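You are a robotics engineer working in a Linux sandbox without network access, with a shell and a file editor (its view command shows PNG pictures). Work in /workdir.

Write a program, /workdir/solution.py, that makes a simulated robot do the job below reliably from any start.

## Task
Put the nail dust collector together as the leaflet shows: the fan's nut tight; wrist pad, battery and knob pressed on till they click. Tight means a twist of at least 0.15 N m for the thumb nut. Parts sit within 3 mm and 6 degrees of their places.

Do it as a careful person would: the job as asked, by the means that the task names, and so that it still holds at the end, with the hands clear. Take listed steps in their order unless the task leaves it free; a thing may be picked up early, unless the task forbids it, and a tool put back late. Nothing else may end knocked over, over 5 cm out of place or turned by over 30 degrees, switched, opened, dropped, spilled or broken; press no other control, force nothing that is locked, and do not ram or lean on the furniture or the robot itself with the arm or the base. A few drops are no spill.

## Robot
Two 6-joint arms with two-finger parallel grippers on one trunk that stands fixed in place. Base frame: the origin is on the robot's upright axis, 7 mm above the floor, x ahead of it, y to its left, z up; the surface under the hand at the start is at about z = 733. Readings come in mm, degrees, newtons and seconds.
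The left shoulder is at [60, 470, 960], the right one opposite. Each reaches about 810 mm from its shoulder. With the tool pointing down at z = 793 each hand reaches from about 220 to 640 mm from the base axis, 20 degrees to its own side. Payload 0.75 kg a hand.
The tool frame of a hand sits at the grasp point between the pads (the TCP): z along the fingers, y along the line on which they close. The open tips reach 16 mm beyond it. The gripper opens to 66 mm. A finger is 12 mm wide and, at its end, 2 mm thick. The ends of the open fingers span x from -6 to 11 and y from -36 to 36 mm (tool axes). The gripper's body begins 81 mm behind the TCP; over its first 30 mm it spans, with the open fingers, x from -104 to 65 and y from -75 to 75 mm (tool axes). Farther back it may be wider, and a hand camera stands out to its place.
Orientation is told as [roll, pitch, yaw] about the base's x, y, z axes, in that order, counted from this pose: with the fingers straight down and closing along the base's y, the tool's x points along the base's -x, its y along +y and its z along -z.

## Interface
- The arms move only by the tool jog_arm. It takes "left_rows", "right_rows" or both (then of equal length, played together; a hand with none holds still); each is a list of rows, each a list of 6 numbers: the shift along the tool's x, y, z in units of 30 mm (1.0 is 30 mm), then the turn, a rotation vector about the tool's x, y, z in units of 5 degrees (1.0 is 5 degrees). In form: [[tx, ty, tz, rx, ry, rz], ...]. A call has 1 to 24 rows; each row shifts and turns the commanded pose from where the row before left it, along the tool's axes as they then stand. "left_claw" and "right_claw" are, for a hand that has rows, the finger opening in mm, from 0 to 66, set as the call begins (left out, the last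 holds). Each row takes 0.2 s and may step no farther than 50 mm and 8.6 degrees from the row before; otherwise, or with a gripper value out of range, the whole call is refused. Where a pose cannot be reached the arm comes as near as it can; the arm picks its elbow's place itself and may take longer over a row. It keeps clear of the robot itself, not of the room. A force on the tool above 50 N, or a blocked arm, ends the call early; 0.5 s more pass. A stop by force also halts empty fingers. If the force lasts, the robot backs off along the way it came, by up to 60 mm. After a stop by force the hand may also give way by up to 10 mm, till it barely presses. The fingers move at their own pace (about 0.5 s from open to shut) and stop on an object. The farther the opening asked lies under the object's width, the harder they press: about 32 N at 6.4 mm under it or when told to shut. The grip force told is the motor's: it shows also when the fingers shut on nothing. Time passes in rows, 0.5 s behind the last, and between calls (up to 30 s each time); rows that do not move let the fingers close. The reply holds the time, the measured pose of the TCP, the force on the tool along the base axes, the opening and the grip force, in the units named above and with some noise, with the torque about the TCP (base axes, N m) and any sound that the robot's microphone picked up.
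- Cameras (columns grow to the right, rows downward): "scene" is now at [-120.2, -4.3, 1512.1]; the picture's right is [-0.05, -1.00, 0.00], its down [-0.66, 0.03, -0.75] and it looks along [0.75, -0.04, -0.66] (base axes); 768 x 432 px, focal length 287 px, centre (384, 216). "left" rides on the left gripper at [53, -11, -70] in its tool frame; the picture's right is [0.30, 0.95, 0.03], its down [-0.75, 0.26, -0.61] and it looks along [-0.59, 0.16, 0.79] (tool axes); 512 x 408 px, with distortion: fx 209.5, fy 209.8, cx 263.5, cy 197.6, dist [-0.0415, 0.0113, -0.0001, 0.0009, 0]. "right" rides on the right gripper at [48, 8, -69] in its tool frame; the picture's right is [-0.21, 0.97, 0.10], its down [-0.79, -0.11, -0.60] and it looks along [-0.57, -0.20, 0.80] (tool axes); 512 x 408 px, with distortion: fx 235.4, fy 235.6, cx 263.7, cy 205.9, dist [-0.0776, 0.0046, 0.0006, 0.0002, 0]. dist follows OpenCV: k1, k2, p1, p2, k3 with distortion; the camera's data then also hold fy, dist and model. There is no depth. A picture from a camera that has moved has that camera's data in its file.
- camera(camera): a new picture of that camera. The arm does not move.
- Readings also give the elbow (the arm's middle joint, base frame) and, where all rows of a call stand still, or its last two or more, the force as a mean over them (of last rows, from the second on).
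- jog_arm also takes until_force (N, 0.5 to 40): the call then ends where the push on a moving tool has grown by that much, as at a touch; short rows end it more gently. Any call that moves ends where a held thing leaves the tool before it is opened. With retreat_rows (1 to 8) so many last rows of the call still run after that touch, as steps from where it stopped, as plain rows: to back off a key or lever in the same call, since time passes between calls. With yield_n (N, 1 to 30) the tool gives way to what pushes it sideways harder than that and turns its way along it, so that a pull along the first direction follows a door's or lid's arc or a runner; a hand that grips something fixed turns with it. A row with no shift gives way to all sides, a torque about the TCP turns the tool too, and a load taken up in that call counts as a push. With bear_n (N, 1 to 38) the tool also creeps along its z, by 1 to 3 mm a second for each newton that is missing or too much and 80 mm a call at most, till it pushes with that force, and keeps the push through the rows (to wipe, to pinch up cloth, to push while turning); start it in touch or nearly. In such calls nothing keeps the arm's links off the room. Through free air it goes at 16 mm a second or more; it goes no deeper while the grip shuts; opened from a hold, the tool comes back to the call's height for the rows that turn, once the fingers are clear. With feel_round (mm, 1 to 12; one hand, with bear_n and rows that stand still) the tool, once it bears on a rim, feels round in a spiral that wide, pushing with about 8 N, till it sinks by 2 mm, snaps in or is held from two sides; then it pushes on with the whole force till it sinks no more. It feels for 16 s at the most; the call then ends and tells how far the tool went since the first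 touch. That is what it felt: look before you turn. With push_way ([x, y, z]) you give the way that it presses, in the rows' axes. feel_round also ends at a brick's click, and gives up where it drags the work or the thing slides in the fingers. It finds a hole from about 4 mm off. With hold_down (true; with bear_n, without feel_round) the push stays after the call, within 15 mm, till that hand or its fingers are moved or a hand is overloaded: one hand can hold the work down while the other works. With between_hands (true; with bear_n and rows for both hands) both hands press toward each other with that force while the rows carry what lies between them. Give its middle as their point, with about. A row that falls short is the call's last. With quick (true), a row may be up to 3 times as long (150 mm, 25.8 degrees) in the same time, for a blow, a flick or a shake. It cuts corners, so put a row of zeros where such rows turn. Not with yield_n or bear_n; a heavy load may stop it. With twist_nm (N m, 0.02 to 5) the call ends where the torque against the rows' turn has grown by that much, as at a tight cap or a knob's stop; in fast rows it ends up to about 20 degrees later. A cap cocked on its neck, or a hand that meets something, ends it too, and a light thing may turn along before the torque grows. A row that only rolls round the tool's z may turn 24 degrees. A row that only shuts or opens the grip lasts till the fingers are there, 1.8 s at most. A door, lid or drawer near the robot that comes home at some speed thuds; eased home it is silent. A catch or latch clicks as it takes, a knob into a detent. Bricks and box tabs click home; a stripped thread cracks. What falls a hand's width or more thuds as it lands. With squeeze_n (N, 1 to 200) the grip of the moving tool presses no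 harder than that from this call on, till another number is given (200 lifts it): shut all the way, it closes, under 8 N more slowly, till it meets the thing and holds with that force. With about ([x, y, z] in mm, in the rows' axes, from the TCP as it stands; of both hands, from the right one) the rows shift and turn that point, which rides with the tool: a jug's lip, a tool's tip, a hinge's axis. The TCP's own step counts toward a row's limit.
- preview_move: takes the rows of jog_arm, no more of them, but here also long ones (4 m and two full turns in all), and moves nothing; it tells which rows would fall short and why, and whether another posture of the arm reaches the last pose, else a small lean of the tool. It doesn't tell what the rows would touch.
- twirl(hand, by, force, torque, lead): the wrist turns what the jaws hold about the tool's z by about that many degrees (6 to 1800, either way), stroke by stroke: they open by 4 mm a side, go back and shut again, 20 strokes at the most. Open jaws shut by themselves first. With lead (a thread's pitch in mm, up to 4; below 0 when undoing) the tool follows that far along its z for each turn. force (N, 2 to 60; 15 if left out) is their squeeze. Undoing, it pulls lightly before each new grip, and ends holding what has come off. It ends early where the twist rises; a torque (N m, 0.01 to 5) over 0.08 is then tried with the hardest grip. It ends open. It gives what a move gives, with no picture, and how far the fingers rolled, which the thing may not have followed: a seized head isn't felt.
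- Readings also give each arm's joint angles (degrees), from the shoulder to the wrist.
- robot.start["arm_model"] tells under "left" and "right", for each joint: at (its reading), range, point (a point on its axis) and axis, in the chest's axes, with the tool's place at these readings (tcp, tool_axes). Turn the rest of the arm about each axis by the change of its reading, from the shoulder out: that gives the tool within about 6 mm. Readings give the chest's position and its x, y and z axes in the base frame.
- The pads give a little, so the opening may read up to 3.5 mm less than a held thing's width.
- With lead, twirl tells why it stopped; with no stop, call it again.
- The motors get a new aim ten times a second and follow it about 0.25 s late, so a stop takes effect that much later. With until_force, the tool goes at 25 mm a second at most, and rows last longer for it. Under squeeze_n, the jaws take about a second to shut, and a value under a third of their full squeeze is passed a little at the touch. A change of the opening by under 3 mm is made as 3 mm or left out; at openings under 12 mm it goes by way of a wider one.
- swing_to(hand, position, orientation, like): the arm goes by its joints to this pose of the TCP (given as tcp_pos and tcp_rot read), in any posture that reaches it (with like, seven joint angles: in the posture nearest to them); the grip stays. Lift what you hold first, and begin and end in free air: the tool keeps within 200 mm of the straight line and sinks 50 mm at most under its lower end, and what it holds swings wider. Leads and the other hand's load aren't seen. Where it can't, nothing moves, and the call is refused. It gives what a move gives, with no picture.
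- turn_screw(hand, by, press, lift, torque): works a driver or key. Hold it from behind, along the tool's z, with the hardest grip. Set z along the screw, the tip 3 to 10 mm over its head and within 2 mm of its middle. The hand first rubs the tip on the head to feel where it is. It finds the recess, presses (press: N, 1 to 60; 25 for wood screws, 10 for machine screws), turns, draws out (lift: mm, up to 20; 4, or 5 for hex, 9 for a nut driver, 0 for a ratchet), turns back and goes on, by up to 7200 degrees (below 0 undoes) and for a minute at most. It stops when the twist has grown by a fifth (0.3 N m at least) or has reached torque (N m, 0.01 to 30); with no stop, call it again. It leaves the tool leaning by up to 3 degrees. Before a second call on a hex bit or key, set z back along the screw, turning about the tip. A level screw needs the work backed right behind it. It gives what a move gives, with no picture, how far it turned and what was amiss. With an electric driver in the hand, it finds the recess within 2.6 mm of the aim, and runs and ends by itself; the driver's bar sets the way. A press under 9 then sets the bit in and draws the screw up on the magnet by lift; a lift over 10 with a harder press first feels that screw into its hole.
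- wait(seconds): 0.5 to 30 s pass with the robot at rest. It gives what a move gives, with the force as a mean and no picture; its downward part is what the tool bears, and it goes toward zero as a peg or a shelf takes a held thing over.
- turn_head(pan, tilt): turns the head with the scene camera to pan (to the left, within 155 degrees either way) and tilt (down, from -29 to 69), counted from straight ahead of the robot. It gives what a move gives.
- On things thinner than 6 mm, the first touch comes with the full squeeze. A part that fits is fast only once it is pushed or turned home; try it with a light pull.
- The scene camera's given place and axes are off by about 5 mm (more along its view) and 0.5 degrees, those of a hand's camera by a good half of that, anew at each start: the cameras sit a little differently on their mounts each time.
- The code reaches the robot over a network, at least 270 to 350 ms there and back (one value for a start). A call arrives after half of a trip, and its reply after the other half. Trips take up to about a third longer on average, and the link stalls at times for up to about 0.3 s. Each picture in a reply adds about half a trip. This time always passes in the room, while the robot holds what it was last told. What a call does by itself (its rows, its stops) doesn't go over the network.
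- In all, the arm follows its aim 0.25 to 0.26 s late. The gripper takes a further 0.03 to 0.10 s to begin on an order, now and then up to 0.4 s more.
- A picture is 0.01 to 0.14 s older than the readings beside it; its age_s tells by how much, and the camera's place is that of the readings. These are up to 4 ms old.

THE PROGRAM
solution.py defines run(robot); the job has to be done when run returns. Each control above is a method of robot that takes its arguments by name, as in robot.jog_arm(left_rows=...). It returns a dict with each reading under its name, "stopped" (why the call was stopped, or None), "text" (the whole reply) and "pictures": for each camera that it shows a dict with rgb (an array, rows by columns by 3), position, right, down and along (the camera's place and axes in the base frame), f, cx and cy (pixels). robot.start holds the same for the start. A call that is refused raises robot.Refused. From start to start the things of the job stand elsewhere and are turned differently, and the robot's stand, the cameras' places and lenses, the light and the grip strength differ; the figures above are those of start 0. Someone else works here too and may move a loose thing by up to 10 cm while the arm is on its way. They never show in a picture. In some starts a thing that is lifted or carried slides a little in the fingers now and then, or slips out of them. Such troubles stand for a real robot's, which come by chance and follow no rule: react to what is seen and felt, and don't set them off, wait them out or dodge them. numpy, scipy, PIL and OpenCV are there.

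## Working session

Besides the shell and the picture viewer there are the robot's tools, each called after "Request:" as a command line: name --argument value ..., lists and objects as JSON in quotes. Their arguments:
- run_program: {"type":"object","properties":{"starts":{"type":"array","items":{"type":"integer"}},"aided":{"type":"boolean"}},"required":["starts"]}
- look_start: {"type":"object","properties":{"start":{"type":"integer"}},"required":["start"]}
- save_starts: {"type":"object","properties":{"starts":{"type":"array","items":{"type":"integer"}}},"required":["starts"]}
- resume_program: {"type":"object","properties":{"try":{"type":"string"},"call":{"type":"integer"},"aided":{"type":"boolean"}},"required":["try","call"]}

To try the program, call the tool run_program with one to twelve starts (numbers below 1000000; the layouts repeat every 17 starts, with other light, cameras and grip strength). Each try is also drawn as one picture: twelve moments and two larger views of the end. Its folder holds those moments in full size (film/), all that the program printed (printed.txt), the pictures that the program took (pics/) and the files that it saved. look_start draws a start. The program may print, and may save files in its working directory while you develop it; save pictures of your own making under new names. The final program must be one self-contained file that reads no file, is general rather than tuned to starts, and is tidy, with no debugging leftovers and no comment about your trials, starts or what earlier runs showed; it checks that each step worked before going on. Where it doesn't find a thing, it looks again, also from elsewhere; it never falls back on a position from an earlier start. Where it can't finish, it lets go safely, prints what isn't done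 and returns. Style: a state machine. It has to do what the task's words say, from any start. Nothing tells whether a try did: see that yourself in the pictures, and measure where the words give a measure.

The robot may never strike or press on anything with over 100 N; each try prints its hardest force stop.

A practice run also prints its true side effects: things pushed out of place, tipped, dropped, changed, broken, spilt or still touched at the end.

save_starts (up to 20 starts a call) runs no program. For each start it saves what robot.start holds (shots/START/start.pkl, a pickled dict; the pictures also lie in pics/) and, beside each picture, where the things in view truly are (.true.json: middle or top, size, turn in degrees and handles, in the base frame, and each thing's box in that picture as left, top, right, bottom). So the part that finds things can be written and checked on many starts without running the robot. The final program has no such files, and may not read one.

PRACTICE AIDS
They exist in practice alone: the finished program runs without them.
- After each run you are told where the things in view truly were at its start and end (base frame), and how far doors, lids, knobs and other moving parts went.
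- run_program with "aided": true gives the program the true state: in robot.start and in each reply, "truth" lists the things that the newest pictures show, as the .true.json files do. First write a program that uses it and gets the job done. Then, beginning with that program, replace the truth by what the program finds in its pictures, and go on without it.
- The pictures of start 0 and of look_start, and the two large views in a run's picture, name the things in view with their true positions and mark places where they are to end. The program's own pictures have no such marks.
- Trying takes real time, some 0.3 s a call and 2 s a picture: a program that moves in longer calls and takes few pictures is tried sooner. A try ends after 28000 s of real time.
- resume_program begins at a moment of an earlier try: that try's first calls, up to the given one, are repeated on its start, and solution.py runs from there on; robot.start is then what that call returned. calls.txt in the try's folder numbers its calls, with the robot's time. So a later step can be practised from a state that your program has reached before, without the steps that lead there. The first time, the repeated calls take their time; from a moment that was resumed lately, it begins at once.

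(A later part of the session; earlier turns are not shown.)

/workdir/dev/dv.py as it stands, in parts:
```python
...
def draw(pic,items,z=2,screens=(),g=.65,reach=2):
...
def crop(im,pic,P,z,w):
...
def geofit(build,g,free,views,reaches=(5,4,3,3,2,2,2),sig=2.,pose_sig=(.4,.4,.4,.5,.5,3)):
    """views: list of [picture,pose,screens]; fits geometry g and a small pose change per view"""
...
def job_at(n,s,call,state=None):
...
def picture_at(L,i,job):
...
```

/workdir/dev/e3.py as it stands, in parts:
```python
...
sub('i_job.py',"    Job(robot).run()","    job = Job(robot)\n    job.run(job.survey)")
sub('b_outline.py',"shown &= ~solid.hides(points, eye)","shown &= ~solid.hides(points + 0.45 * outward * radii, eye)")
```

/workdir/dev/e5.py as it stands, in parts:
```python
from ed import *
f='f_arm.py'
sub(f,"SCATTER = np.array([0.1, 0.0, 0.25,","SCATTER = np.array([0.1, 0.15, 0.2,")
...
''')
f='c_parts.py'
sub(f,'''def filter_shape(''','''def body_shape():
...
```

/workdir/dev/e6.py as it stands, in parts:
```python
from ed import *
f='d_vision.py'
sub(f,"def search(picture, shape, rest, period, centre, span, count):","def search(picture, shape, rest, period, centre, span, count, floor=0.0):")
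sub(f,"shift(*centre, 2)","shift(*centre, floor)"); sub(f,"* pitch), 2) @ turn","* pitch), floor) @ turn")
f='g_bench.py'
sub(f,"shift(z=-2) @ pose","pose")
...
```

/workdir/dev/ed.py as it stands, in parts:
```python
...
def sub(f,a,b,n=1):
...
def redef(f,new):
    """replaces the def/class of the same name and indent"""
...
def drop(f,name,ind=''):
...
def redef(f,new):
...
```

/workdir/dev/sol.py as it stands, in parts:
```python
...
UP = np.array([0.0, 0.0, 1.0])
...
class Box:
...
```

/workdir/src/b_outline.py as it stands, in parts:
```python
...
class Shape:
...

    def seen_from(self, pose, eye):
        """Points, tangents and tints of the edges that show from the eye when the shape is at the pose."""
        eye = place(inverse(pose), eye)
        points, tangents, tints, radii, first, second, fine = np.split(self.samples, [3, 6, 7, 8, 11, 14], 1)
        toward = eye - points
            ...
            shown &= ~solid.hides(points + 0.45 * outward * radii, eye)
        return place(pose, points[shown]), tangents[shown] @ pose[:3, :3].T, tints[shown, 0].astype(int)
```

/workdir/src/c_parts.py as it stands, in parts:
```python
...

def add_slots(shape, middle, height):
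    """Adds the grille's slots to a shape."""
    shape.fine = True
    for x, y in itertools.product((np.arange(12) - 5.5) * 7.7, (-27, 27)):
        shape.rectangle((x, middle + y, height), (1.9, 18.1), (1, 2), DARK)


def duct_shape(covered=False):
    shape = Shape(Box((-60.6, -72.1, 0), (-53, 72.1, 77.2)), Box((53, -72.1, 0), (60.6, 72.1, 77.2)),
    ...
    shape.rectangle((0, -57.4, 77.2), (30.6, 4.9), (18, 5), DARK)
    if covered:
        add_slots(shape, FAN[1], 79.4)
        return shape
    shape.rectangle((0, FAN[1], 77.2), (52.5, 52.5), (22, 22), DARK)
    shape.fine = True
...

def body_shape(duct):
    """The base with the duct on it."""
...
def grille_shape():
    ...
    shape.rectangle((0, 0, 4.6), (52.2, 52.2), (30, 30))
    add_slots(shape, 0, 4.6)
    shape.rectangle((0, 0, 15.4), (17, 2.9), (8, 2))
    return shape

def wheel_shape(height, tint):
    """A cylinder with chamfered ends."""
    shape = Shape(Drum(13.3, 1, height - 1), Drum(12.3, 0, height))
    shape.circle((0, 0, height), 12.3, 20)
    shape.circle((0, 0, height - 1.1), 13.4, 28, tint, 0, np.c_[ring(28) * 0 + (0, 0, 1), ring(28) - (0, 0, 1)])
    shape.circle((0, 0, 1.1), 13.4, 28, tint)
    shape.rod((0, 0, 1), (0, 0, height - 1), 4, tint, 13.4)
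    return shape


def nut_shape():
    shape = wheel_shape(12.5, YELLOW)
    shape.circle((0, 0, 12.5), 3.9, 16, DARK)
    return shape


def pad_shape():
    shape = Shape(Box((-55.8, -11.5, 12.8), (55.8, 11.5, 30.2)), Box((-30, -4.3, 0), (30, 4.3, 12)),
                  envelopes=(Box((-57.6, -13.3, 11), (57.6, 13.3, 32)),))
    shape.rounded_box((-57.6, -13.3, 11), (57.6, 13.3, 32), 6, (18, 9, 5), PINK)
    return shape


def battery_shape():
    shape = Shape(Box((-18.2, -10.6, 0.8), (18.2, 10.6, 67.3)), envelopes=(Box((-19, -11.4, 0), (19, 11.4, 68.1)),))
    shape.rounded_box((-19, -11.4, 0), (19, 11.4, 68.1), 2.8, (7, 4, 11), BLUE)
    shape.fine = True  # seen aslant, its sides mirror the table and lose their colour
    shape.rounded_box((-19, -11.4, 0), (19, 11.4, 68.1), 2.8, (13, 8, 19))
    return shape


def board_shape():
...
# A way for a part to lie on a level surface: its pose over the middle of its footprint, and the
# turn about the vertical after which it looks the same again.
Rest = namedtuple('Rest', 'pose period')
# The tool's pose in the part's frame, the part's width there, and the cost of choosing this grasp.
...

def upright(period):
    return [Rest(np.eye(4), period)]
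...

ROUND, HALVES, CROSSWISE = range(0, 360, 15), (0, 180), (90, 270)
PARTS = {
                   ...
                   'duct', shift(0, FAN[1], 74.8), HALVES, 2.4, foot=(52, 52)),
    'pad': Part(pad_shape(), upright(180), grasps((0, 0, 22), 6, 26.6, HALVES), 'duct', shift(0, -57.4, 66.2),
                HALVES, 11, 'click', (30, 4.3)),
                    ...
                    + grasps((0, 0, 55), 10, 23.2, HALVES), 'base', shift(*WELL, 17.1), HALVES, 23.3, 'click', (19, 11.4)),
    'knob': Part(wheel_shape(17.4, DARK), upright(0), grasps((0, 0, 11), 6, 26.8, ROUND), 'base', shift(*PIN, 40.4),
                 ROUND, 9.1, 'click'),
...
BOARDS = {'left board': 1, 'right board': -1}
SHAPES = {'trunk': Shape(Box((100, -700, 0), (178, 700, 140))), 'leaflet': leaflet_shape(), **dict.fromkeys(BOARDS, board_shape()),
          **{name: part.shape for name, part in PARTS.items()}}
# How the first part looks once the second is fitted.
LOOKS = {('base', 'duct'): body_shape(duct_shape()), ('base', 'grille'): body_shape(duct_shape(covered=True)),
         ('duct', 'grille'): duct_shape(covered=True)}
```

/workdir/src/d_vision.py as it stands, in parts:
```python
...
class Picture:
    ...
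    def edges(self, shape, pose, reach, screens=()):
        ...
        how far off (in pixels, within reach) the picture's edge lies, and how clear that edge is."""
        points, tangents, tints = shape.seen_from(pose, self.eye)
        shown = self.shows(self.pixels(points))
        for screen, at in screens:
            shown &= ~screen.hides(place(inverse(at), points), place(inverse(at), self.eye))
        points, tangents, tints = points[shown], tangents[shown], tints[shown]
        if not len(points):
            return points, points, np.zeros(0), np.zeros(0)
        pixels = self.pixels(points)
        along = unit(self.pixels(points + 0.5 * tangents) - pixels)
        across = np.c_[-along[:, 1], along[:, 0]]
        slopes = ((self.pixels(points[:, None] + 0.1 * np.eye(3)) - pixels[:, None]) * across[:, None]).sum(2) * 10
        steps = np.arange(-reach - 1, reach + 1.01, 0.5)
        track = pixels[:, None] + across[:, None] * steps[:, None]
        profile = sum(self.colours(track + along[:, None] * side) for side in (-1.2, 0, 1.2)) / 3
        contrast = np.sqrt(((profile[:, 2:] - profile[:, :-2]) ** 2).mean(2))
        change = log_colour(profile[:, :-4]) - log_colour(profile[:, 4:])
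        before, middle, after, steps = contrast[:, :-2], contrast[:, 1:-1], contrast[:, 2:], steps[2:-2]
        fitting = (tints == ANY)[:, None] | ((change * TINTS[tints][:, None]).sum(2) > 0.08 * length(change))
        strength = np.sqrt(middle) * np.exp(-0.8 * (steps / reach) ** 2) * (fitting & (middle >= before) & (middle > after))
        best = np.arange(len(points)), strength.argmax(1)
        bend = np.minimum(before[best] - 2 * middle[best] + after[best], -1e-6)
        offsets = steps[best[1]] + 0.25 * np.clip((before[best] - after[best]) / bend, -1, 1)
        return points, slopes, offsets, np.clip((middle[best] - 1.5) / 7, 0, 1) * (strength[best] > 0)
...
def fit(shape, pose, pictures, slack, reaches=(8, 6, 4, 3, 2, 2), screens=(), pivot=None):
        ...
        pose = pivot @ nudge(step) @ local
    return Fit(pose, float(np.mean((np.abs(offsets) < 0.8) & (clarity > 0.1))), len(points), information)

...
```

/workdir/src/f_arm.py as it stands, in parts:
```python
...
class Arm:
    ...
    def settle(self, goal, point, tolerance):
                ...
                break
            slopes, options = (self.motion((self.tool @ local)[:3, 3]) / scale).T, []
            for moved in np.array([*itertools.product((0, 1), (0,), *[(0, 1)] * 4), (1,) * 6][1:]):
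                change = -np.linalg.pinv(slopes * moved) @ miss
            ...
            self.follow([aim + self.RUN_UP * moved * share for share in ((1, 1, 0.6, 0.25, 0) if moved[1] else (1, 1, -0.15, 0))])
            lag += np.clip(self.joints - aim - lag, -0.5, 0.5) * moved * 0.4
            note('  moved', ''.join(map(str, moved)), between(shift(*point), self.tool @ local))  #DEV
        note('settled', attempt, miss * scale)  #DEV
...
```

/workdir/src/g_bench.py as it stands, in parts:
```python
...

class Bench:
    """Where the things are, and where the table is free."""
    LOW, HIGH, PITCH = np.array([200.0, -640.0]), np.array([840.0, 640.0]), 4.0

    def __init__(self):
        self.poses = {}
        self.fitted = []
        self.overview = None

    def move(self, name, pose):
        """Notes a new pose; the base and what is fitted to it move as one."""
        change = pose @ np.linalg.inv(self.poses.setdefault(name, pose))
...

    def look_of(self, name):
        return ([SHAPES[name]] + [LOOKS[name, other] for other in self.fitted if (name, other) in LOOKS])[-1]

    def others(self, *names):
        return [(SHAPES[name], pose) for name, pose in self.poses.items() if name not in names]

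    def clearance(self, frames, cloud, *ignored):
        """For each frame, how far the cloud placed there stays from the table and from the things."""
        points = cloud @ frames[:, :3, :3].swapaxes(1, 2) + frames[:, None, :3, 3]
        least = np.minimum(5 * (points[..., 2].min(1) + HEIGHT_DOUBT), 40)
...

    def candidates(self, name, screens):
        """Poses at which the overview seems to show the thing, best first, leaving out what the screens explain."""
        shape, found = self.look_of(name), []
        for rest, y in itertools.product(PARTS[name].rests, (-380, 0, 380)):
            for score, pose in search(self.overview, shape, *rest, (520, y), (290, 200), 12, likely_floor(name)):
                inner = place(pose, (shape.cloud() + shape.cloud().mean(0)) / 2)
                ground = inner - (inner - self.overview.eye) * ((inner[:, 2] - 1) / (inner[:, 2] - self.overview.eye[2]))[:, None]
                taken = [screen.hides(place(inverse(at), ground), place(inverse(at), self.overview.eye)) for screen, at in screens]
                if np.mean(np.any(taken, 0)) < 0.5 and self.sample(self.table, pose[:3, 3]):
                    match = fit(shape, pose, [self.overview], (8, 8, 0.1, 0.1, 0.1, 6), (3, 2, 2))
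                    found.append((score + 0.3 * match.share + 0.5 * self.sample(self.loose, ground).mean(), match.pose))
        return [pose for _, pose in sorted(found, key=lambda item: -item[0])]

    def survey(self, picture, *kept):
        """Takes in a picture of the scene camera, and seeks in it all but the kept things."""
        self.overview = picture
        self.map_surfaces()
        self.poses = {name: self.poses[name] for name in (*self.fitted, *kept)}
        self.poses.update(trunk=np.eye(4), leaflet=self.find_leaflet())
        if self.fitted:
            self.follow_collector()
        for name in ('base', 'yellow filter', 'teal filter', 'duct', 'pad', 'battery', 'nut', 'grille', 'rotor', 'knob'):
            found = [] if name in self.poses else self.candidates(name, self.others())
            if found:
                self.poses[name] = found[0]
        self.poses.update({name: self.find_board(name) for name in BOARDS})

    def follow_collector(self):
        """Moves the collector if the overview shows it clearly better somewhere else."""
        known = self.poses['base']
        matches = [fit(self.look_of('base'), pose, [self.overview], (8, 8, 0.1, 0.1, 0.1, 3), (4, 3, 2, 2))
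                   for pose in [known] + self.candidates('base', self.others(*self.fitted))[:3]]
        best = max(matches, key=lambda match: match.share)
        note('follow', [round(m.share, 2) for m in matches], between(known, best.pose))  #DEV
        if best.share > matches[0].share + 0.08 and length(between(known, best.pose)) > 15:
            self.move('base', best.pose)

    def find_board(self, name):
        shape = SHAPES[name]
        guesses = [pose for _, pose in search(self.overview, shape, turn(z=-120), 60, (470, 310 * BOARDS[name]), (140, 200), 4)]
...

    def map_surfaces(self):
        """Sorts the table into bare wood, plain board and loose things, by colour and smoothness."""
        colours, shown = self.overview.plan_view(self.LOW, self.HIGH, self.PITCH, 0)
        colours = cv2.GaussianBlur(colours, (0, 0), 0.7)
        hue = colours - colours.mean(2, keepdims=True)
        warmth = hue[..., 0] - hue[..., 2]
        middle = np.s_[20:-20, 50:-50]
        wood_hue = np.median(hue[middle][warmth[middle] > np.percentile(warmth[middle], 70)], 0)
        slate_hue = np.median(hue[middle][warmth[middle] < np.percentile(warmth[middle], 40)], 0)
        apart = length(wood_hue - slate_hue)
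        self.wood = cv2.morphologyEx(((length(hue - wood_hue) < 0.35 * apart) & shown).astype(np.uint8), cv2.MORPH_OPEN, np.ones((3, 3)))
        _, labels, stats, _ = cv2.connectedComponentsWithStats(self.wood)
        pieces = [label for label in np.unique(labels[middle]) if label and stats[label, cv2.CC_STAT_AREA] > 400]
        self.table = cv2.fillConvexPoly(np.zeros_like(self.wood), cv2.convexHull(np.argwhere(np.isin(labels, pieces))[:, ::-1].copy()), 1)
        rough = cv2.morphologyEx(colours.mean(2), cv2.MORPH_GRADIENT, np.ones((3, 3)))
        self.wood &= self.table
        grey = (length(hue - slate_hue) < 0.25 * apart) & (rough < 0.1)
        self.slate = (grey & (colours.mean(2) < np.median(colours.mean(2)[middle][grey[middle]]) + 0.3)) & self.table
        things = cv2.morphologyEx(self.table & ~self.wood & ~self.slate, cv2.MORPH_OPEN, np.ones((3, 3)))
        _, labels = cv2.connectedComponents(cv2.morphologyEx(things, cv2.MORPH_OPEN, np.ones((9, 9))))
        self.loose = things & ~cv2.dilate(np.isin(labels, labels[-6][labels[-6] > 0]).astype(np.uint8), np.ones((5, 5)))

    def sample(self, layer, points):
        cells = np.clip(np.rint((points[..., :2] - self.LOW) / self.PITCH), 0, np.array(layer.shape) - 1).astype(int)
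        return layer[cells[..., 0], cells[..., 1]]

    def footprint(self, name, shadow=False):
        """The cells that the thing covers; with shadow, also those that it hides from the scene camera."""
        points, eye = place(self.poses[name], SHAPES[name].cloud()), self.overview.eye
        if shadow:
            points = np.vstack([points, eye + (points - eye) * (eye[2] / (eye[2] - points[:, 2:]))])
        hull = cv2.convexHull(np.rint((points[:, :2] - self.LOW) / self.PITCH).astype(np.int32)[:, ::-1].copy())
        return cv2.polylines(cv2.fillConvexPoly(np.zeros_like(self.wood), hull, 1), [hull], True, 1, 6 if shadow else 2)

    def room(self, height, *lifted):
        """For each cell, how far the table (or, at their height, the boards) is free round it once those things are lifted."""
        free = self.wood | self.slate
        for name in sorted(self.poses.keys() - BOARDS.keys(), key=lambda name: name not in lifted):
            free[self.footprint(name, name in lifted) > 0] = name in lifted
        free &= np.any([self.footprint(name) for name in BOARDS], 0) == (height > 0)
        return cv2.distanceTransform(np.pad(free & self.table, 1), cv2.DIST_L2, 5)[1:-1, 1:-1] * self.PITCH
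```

View /workdir/pics/a.png

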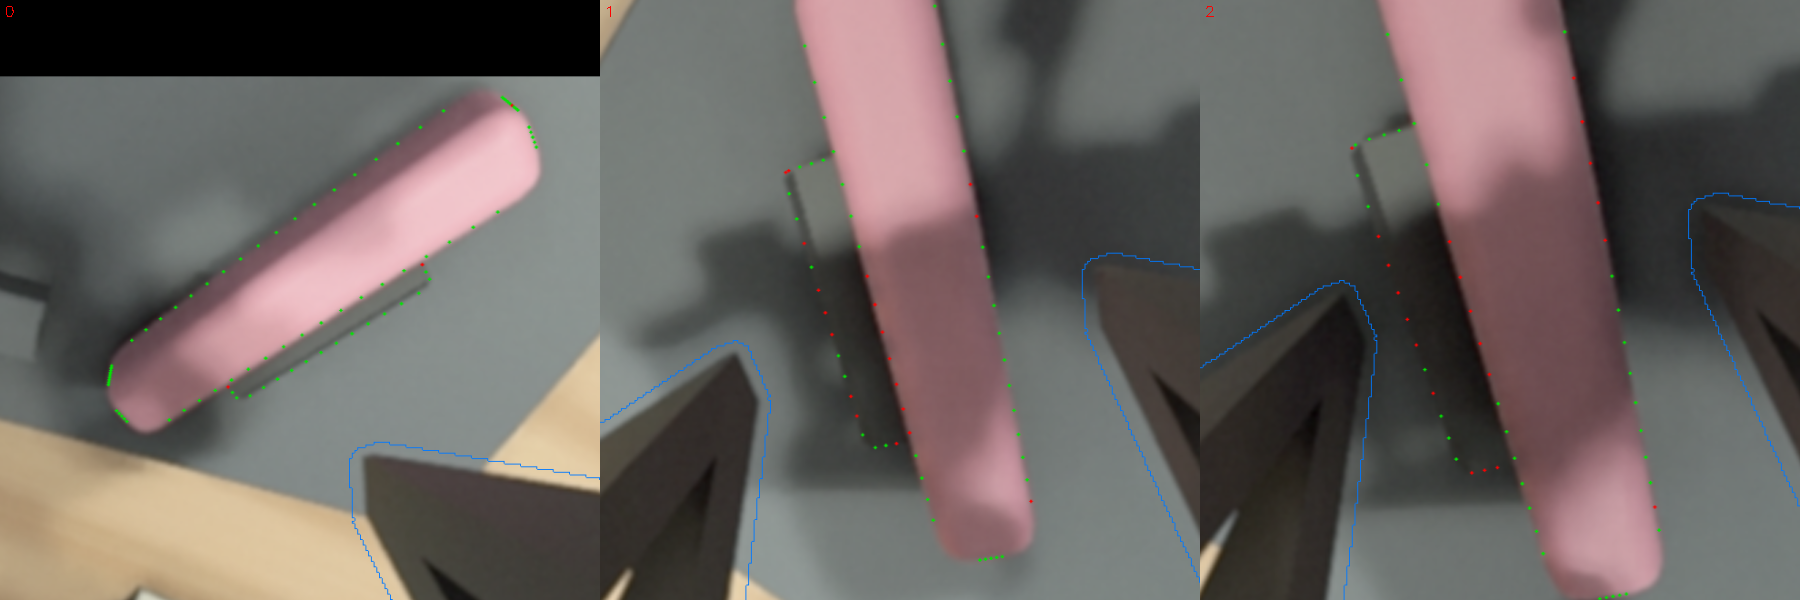

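```bash
cd /workdir/dev; cp -r ../src src_032; cat > p.py <<'E'
from ed import *
# ---- outlines
sub('b_outline.py',"def seen_from(self, pose, eye):","def seen_from(self, pose, eye, screens=()):")
sub('b_outline.py','''when the shape is at the pose."""''','''when the shape is at the pose.

        screens: pairs of a shape and its pose that may hide them."""''')
sub('b_outline.py',"""        return place(pose, points[shown]), tangents[shown] @ pose[:3, :3].T, tints[shown, 0].astype(int)""",
"""        for screen, at in screens:
            onto = inverse(at) @ pose
            shown[shown] = ~screen.hides(place(onto, points[shown]), place(onto, eye))
        return place(pose, points[shown]), tangents[shown] @ pose[:3, :3].T, tints[shown, 0].astype(int)


class Assembly(Shape):
    \"\"\"The edges of several shapes that hide each other, given as pairs of a shape and its pose.\"\"\"

    def __init__(self, pieces):
        super().__init__()
        self.pieces = pieces

    def cloud(self):
        return np.vstack([place(at, shape.cloud()) for shape, at in self.pieces])

    def seen_from(self, pose, eye, screens=()):
        placed = [(shape, pose @ at) for shape, at in self.pieces]
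        found = [shape.seen_from(at, eye, [*screens, *placed[:i], *placed[i + 1:]]) for i, (shape, at) in enumerate(placed)]
        return [np.concatenate(column) for column in zip(*found)]""")
sub('d_vision.py',"""shape.seen_from(pose, self.eye)
        shown = self.shows(self.pixels(points))
        for screen, at in screens:
            shown &= ~screen.hides(place(inverse(at), points), place(inverse(at), self.eye))
""","""shape.seen_from(pose, self.eye, screens)
        shown = self.shows(self.pixels(points))
""")
sub('d_vision.py',"""    return Fit(pose, float(np.mean((np.abs(offsets) < 0.8) & (clarity > 0.1))), len(points), information)""",
"""    matched = (np.abs(offsets) < np.maximum(0.8, 0.4 * length(slopes))) & (clarity > 0.1)
    return Fit(pose, float(matched.mean()), len(points), information)""")
# ---- parts
drop('c_parts.py','body_shape'); drop('c_parts.py','add_slots')
sub('c_parts.py',"def duct_shape(covered=False):","def duct_shape():")
sub('c_parts.py',"""    if covered:
        add_slots(shape, FAN[1], 79.4)
        return shape
""","")
sub('c_parts.py',"""    add_slots(shape, 0, 4.6)
""","""    shape.fine = True
    for x, y in itertools.product((np.arange(12) - 5.5) * 7.7, (-27, 27)):
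        shape.rectangle((x, y, 4.6), (1.9, 18.1), (1, 2), DARK)
""")
redef('c_parts.py','''
def wheel_shape(height, tint):
    """A cylinder with chamfered ends. Its top has a crease where the wall shows, and a contour where it does not."""
    shape = Shape(Drum(13.3, 1, height - 1), Drum(12.3, 0, height))
    for end, inward in ((0, UP), (height, -UP)):
        rim, both = ring(28), np.ones((1, 2))
        shape.add(rim * 12.5 + end * UP, np.cross(rim, inward), ANY, 0, np.kron(both, inward - 0.3 * rim))
        shape.add(rim * 13.3 + end * UP + 0.9 * inward, np.cross(UP, rim), tint, 0, np.kron(both, -inward * np.sign(end)))
    shape.rod((0, 0, 1), (0, 0, height - 1), 4, tint, 13.4)
    return shape


def pad_shape():
    shape = Shape(Box((-55.6, -11.3, 13.1), (55.6, 11.3, 29.9)), Box((-28.7, -3.7, 0.4), (28.7, 3.7, 14)),
                  envelopes=(Box((-57.7, -13.4, 11), (57.7, 13.4, 32)),))
    shape.rounded_box((-57.7, -13.4, 11), (57.7, 13.4, 32), 7, (22, 7, 4), PINK)
    shape.fine = True
    shape.rounded_box((-28.7, -3.7, 0.4), (28.7, 3.7, 13), 0.1, (12, 2, 3))
    return shape


def board_shape(peg, *blocks):
    """A board with a peg, and blocks for holding parts."""
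    shape = Shape(Box((-139, -146, -20), (139, 146, BOARD - HEIGHT_DOUBT)), Drum(2.8, 0, 14.5, *peg), *blocks)
    shape.rectangle((0, 0, BOARD), (137.5, 144.7), (28, 28), BLUE)
    shape.fine = True
    shape.circle((*peg, 14.5), 2.8, 6)
    for block in blocks:
        shape.rounded_box(block.low, block.high, 0.1, (16, 5, 2))
    return shape
''')
redef('c_parts.py','''
def wheel_shape(height, tint):
    """A cylinder with chamfered ends. Its top has a crease where the wall shows, and a contour where it does not."""
    shape = Shape(Drum(13.3, 1, height - 1), Drum(12.3, 0, height))
    shape.circle((0, 0, height), 12.3, 28, ANY, 0, np.tile(-UP - 0.3 * ring(28), 2))
    shape.circle((0, 0, height - 1.5), 11.9, 36, tint, 1.5, np.tile(UP, 2))
    shape.circle((0, 0, 1.5), 11.9, 36, tint, 1.5, np.tile(-UP, 2))
    shape.rod((0, 0, 1), (0, 0, height - 1), 4, tint, 13.4)
    return shape
''')
sub('c_parts.py',"""turn about the vertical after which it looks the same again.
Rest = namedtuple('Rest', 'pose period')""","""turn about the vertical after which it looks the same again, and the cost of putting it down that way.
Rest = namedtuple('Rest', 'pose period cost', defaults=(0.0,))""")
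sub('c_parts.py',"""def upright(period):""","""def regrasps(frame, found):
    \"\"\"Grasps of a part that lies another way up, as the frame tells.\"\"\"
    return [grasp._replace(pose=inverse(frame) @ grasp.pose) for grasp in found]


def upright(period):""")
sub('c_parts.py',"""ROUND, HALVES, CROSSWISE =""","""def pad_part():
    side, other_side = shift(0, 16, 13.4) @ turn(x=90), shift(0, -16, 13.4) @ turn(x=-90)
    back, tilts = shift(z=32) @ turn(x=180), range(-40, 41, 20)
    choices = grasps((0, 0, 22), 6, 26.6, HALVES)
    for x in (-43, 43):
        choices += grasps((x, 0, 22), 6, 26.6, HALVES, tilts, 2) + regrasps(back, grasps((x, 0, 10.5), 6, 26.6, HALVES, tilts))
        choices += regrasps(side, grasps((x, -5.5, 13.4), 6, 21, HALVES, tilts))
        choices += regrasps(other_side, grasps((x, 5.5, 13.4), 6, 21, HALVES, tilts))
    return Part(pad_shape(), [Rest(np.eye(4), 180, 4), Rest(side, 360), Rest(back, 180)], choices, 'duct', shift(0, -57.4, 66.2),
                HALVES, 11, 'click', (29, 4.3))


def battery_part():
    rests = [Rest(shift(0, -34, 11.4) @ turn(x=-90), 180), Rest(np.eye(4), 180, 1), Rest(shift(-34, 0, 19) @ turn(y=90), 180, 2)]
    choices = (grasps((0, 0, 50), 7, 38.4, CROSSWISE, range(-120, 121, 10), tilt_cost=0.1) + grasps((0, 0, 55), 10, 23.2, HALVES)
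               + regrasps(shift(z=68) @ turn(y=180), grasps((0, 0, 50), 7, 38.4, CROSSWISE, (-110, -90, -70, 70, 90, 110), tilt_cost=0))
               + grasps((0, 0, 18), 5, 23.2, HALVES, (-110, -90, -70, 70, 90, 110), tilt_cost=0))
    return Part(battery_shape(), rests, choices, 'base', shift(*WELL, 17.1), HALVES, 23.3, 'click', (19, 11.4))


ROUND, HALVES, CROSSWISE =""")
s=open('/workdir/src/c_parts.py').read()
a=s.index("    'pad': Part("); b=s.index("    'knob': Part(")
s=s[:a]+"    'pad': pad_part(),\n    'battery': battery_part(),\n"+s[b:]
s=s[:s.index("SHAPES = {")]+"""SHAPES = {'trunk': Shape(Box((100, -700, 0), (178, 700, 140))), 'leaflet': leaflet_shape(),
          'left board': board_shape((70, -21)), 'right board': board_shape((79, 38), Box((20, 93, BOARD), (106, 116, 18.5))),
          **{name: part.shape for name, part in PARTS.items()}}
"""
open('/workdir/src/c_parts.py','w').write(s)
# ---- arm
sub('f_arm.py',"""            lag += np.clip(self.joints - aim - lag, -0.5, 0.5) * moved * 0.4
""","""            lag[:] = np.clip(lag + np.clip(self.joints - aim - lag, -0.5, 0.5) * moved * 0.4, -0.9, 0.9)
""")
sub('f_arm.py',"""                break
            slopes, options""","""                break
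            if attempt > 5 and length(miss[:3] * scale[:3]) > 6:
                raise Setback('something is in the way')
            slopes, options""")
# ---- bench
redef('g_bench.py','''
def hand_shape(opening):
    """Boxes round the fingers, the gripper's body, its camera and the wrist."""
    finger = hand_cloud(opening)[:28].reshape(7, 4, 3)
    pieces = [np.vstack(finger[i:i + 2]) * (1, side, 1) for i in range(6) for side in (-1, 1)]
    return Shape(*[Box(piece.min(0), piece.max(0)) for piece in pieces], Box((-104, -75, -118), (65, 75, -70)),
                 Box((35, -35, -80), (72, 35, -55)), Box((-45, -45, -240), (45, 45, -118)))


def likely_floor(name):
    return 0.0 if name == 'base' else BOARD / 2
''')
sub('g_bench.py',"np.array([200.0, -640.0]), np.array([840.0, 640.0])","np.array([200.0, -700.0]), np.array([840.0, 700.0])")
redef('g_bench.py','''
    def __init__(self):
        self.shapes, self.poses = dict(SHAPES), {}
        self.fitted = []  # the base and what is on it
        self.fixed = ['base']  # those of them that are known to sit right and cannot spin
        self.overview = None
''')
redef('g_bench.py','''
    def look_of(self, name):
        if name != 'base' or not self.fitted:
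            return SHAPES[name]
        return Assembly([(SHAPES[piece], inverse(self.poses['base']) @ self.poses[piece]) for piece in self.fixed])

    def others(self, *names):
        return [(self.shapes[name], pose) for name, pose in self.poses.items() if name not in names]
''')
redef('g_bench.py','''
    def candidates(self, name, screens):
        """Poses at which the overview seems to show the thing, best first, leaving out what the screens explain."""
        shape, eye, found = self.look_of(name), self.overview.eye, []
        blobs = self.specks if name in ('nut', 'knob') else self.things
        for rest, y in itertools.product(PARTS[name].rests, (-430, 0, 430)):
            for score, pose in search(self.overview, shape, rest.pose, rest.period, (520, y), (290, 225), 12, likely_floor(name)):
                inner = (place(pose, shape.cloud()) + shape.middle(pose)) / 2
                ground = inner - (inner - eye) * ((inner[:, 2] - BOARD) / (inner[:, 2] - eye[2]))[:, None]
                taken = [screen.hides(place(inverse(at), ground), place(inverse(at), eye)) for screen, at in screens]
                if np.mean(np.any(taken, 0)) < 0.5 and self.sample(self.beyond, pose[:3, 3]) < 190:
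                    match = fit(shape, pose, [self.overview], (8, 8, 0.1, 0.1, 0.1, 6), (3, 2, 2))
                    found.append((score + 0.3 * match.share + 0.5 * self.sample(blobs, ground).mean(), match.pose))
        return [pose for _, pose in sorted(found, key=lambda item: -item[0])]

    def survey(self, picture):
        """Takes in a picture of the scene camera, and seeks everything in it."""
        self.overview = picture
        self.poses = {name: self.poses[name] for name in self.fitted}
        self.poses.update({name: self.find_board(name) for name in BOARDS}, trunk=np.eye(4), leaflet=self.find_leaflet())
        self.map_surfaces()
        if self.fitted:
            self.follow_collector()
        for name in ('base', 'yellow filter', 'teal filter', 'duct', 'pad', 'battery', 'nut', 'grille', 'rotor', 'knob'):
            found = [] if name in self.poses else self.candidates(name, self.others())
            if found:
                self.poses[name] = found[0]
        self.map_clutter()

    def follow_collector(self):
        """Moves the collector if the overview shows it clearly better somewhere else."""
        known = self.poses['base']
        matches = [fit(self.look_of('base'), pose, [self.overview], (8, 8, 0.1, 0.1, 0.1, 3), (4, 3, 2, 2))
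                   for pose in [known] + self.candidates('base', self.others(*self.fitted))[:3]]
        best = max(matches, key=lambda match: match.share)
        note('follow', [round(m.share, 2) for m in matches], between(known, best.pose))  #DEV
        if best.share > max(0.55, matches[0].share + 0.08) and length(between(known, best.pose)) > 15:
            self.move('base', best.pose)
''')
redef('g_bench.py','''
    def map_surfaces(self):
        """Maps how far each cell lies beyond the area that the boards and the leaflet span, and where things cover it."""
        cells = np.argwhere(np.any([self.footprint(name) for name in (*BOARDS, 'leaflet')], 0))[:, ::-1]
        hull = cv2.convexHull(np.vstack([cells, cells * (1, 0)]).astype(np.int32))
        colours, shown = self.overview.plan_view(self.LOW, self.HIGH, self.PITCH, 0)
        self.beyond = cv2.distanceTransform(cv2.fillConvexPoly(np.ones(shown.shape, np.uint8), hull, 0), cv2.DIST_L2, 5) * self.PITCH
        colours = cv2.GaussianBlur(colours, (0, 0), 0.7)
        brightness, hue = colours.mean(2), colours - colours.mean(2, keepdims=True)
        warmth, inside = hue[..., 0] - hue[..., 2], (self.beyond < 40) & (self.footprint('leaflet', True) == 0)
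        wood_hue = np.median(hue[inside & (warmth > np.percentile(warmth[inside], 65))], 0)
        slate_hue = np.median(hue[inside & (warmth < np.percentile(warmth[inside], 30))], 0)
        off_wood, off_slate = (length(hue - other) / length(wood_hue - slate_hue) for other in (wood_hue, slate_hue))
        wood = off_wood < np.where(colours[..., 0] > log_colour(235), 0.6, 0.35)  # where red is overexposed, wood looks paler
        slate = (off_slate < 0.25) & (cv2.morphologyEx(brightness, cv2.MORPH_GRADIENT, np.ones((3, 3))) < 0.1)
        slate &= brightness < np.median(brightness[inside & slate]) + 0.3
        self.things = opened(~(wood | slate) | ~shown, 3)
        self.specks = self.things & ~opened(self.things, 11)
        self.bulky = opened(~wood, 9)

    def map_clutter(self):
        """Puts boxes round whatever else stands at the far side of the table."""
        unknown = opened(self.bulky & ~np.any([self.footprint(name, True) for name in self.poses], 0), 5)
        unknown[:int((self.poses['leaflet'][0, 3] - 70 - self.LOW[0]) / self.PITCH)], unknown[-1] = False, True
        corners = [self.LOW + self.PITCH * np.array([unknown[:, column:column + 14].any(1).argmax(), column])
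                   for column in range(0, unknown.shape[1], 14)]
        self.shapes['clutter'] = Shape(*[Box((x + 6, y, 0), (x + 200, y + 14 * self.PITCH, 75)) for x, y in corners])
        self.poses['clutter'] = np.eye(4)
''')
sub('g_bench.py',"class Bench:","""def opened(mask, size):
    \"\"\"The mask without what is narrower than so many cells.\"\"\"
    return cv2.morphologyEx(mask.astype(np.uint8), cv2.MORPH_OPEN, np.ones((size, size))) > 0


class Bench:""")
redef('g_bench.py','''
    def footprint(self, name, shadow=False):
        """The cells that the thing covers; with shadow, also those that it hides from the scene camera."""
        points, eye = place(self.poses[name], SHAPES[name].cloud()), self.overview.eye
        if shadow:
            points = np.vstack([points, eye + (points - eye) * (eye[2] / (eye[2] - points[:, 2:]))])
        return self.cells_under(points, 6 if shadow else 2)

    def cells_under(self, points, rim):
        hull = cv2.convexHull(np.rint((points[:, :2] - self.LOW) / self.PITCH).astype(np.int32)[:, ::-1].copy())
        cells = np.zeros(((self.HIGH - self.LOW) / self.PITCH).astype(int), np.uint8)
        return cv2.polylines(cv2.fillConvexPoly(cells, hull, 1), [hull], True, 1, rim) > 0

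    def room(self, height, *lifted):
        """For each cell, how far the table (or, at their height, the boards) is free round it once those things are lifted."""
        free = ~self.things
        for name in sorted(self.poses.keys() & {'leaflet', *PARTS}, key=lambda name: name not in lifted):
            free[self.footprint(name, name in lifted)] = name in lifted
        for name in BOARDS:
            for fixture in SHAPES[name].solids[1:]:
                free &= ~self.cells_under(place(self.poses[name], fixture.cloud()), 2)
        free &= (np.any([self.footprint(name) for name in BOARDS], 0) == (height > 0)) & (self.beyond < 85)
        return cv2.distanceTransform(np.pad(free, 1).astype(np.uint8), cv2.DIST_L2, 5)[1:-1, 1:-1] * self.PITCH
''')
E
python p.py && python build.py && sed -n '/^def wheel_shape/,/^def leaflet_point/p' ../src/c_parts.py | grep "^def"
cat > t1.py <<'E'
from dv import *
from reach import cached
import reach
# board fixtures
def mk(px=79,py=38,x0=20,x1=106,y0=93,y1=116,h=18.5): return board_shape((px,py),Box((x0,y0,BOARD),(x1,y1,h)))
V=[];W=[]
for s in (1,7,8,9,3):
    L=load(32,s); job=job_at(32,s,999)
    for i in range(45,len(L)):
        if L[i][0]=='camera' and L[i][1]['camera']!='scene':
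            p=picture_at(L,i,job)
            for b,out,pt in (('right board',V,(65,100,10)),('left board',W,(70,-21,10))):
                T=job.bench.poses[b]
                if p.shows(p.pixels(place(T,pt))) and length(p.eye-place(T,pt))<260:
                    m=best_fit(SHAPES[b],[shift(*o)@T for o in ring(6)*7],p,(10,10,.5,.1,.1,2))
                    if m.share>.5 and m.count>50: out.append([p,m.pose,()])
geofit(mk,dict(px=79,py=38,x0=20,x1=106,y0=93,y1=116,h=18.5),['px','py','x0','x1','y0','y1'],V,reaches=(7,6,5,4,3,3,2,2),sig=5,pose_sig=(3,3,.5,.1,.1,1))
geofit(lambda px,py: board_shape((px,py)),dict(px=70,py=-21),['px','py'],W,reaches=(7,6,5,4,3,3,2,2),sig=5,pose_sig=(3,3,.5,.1,.1,1))
sheet([crop(draw(p,[(SHAPES[b],T)],3),p,place(T,pt),3,330) for X,b,pt in ((V,'right board',(65,80,10)),(W,'left board',(70,-21,10))) for p,T,_ in (X[0],X[-1])],4,'a.png',list(range(4)),(440,440))
E
python t1.py
```

```text
def wheel_shape(height, tint):
def pad_shape():
def board_shape(peg, *blocks):
def nut_shape():
def battery_shape():
def leaflet_point(across, up):
[0.7  0.6  0.66 0.73 0.72 0.73 0.71 0.69 0.67 0.75 0.75 0.72 0.46 0.62 0.5  0.63 0.67 0.45 0.57 0.52 0.57 0.51 0.79 0.62 0.7  0.57] px=78.9, py=38.0, x0=22.8, x1=109.0, y0=92.7, y1=115.7, h=18.5
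[0.85 0.96 0.85 0.93 0.88 0.96 0.88 0.96 0.85 0.9  0.82 0.78 0.77 0.87 0.91 0.53 0.9  0.88 0.69 0.92 0.9  0.92 0.83 0.67 0.58 0.58 0.71 0.95 0.9  0.9  0.94] px=71.3, py=-23.4
```

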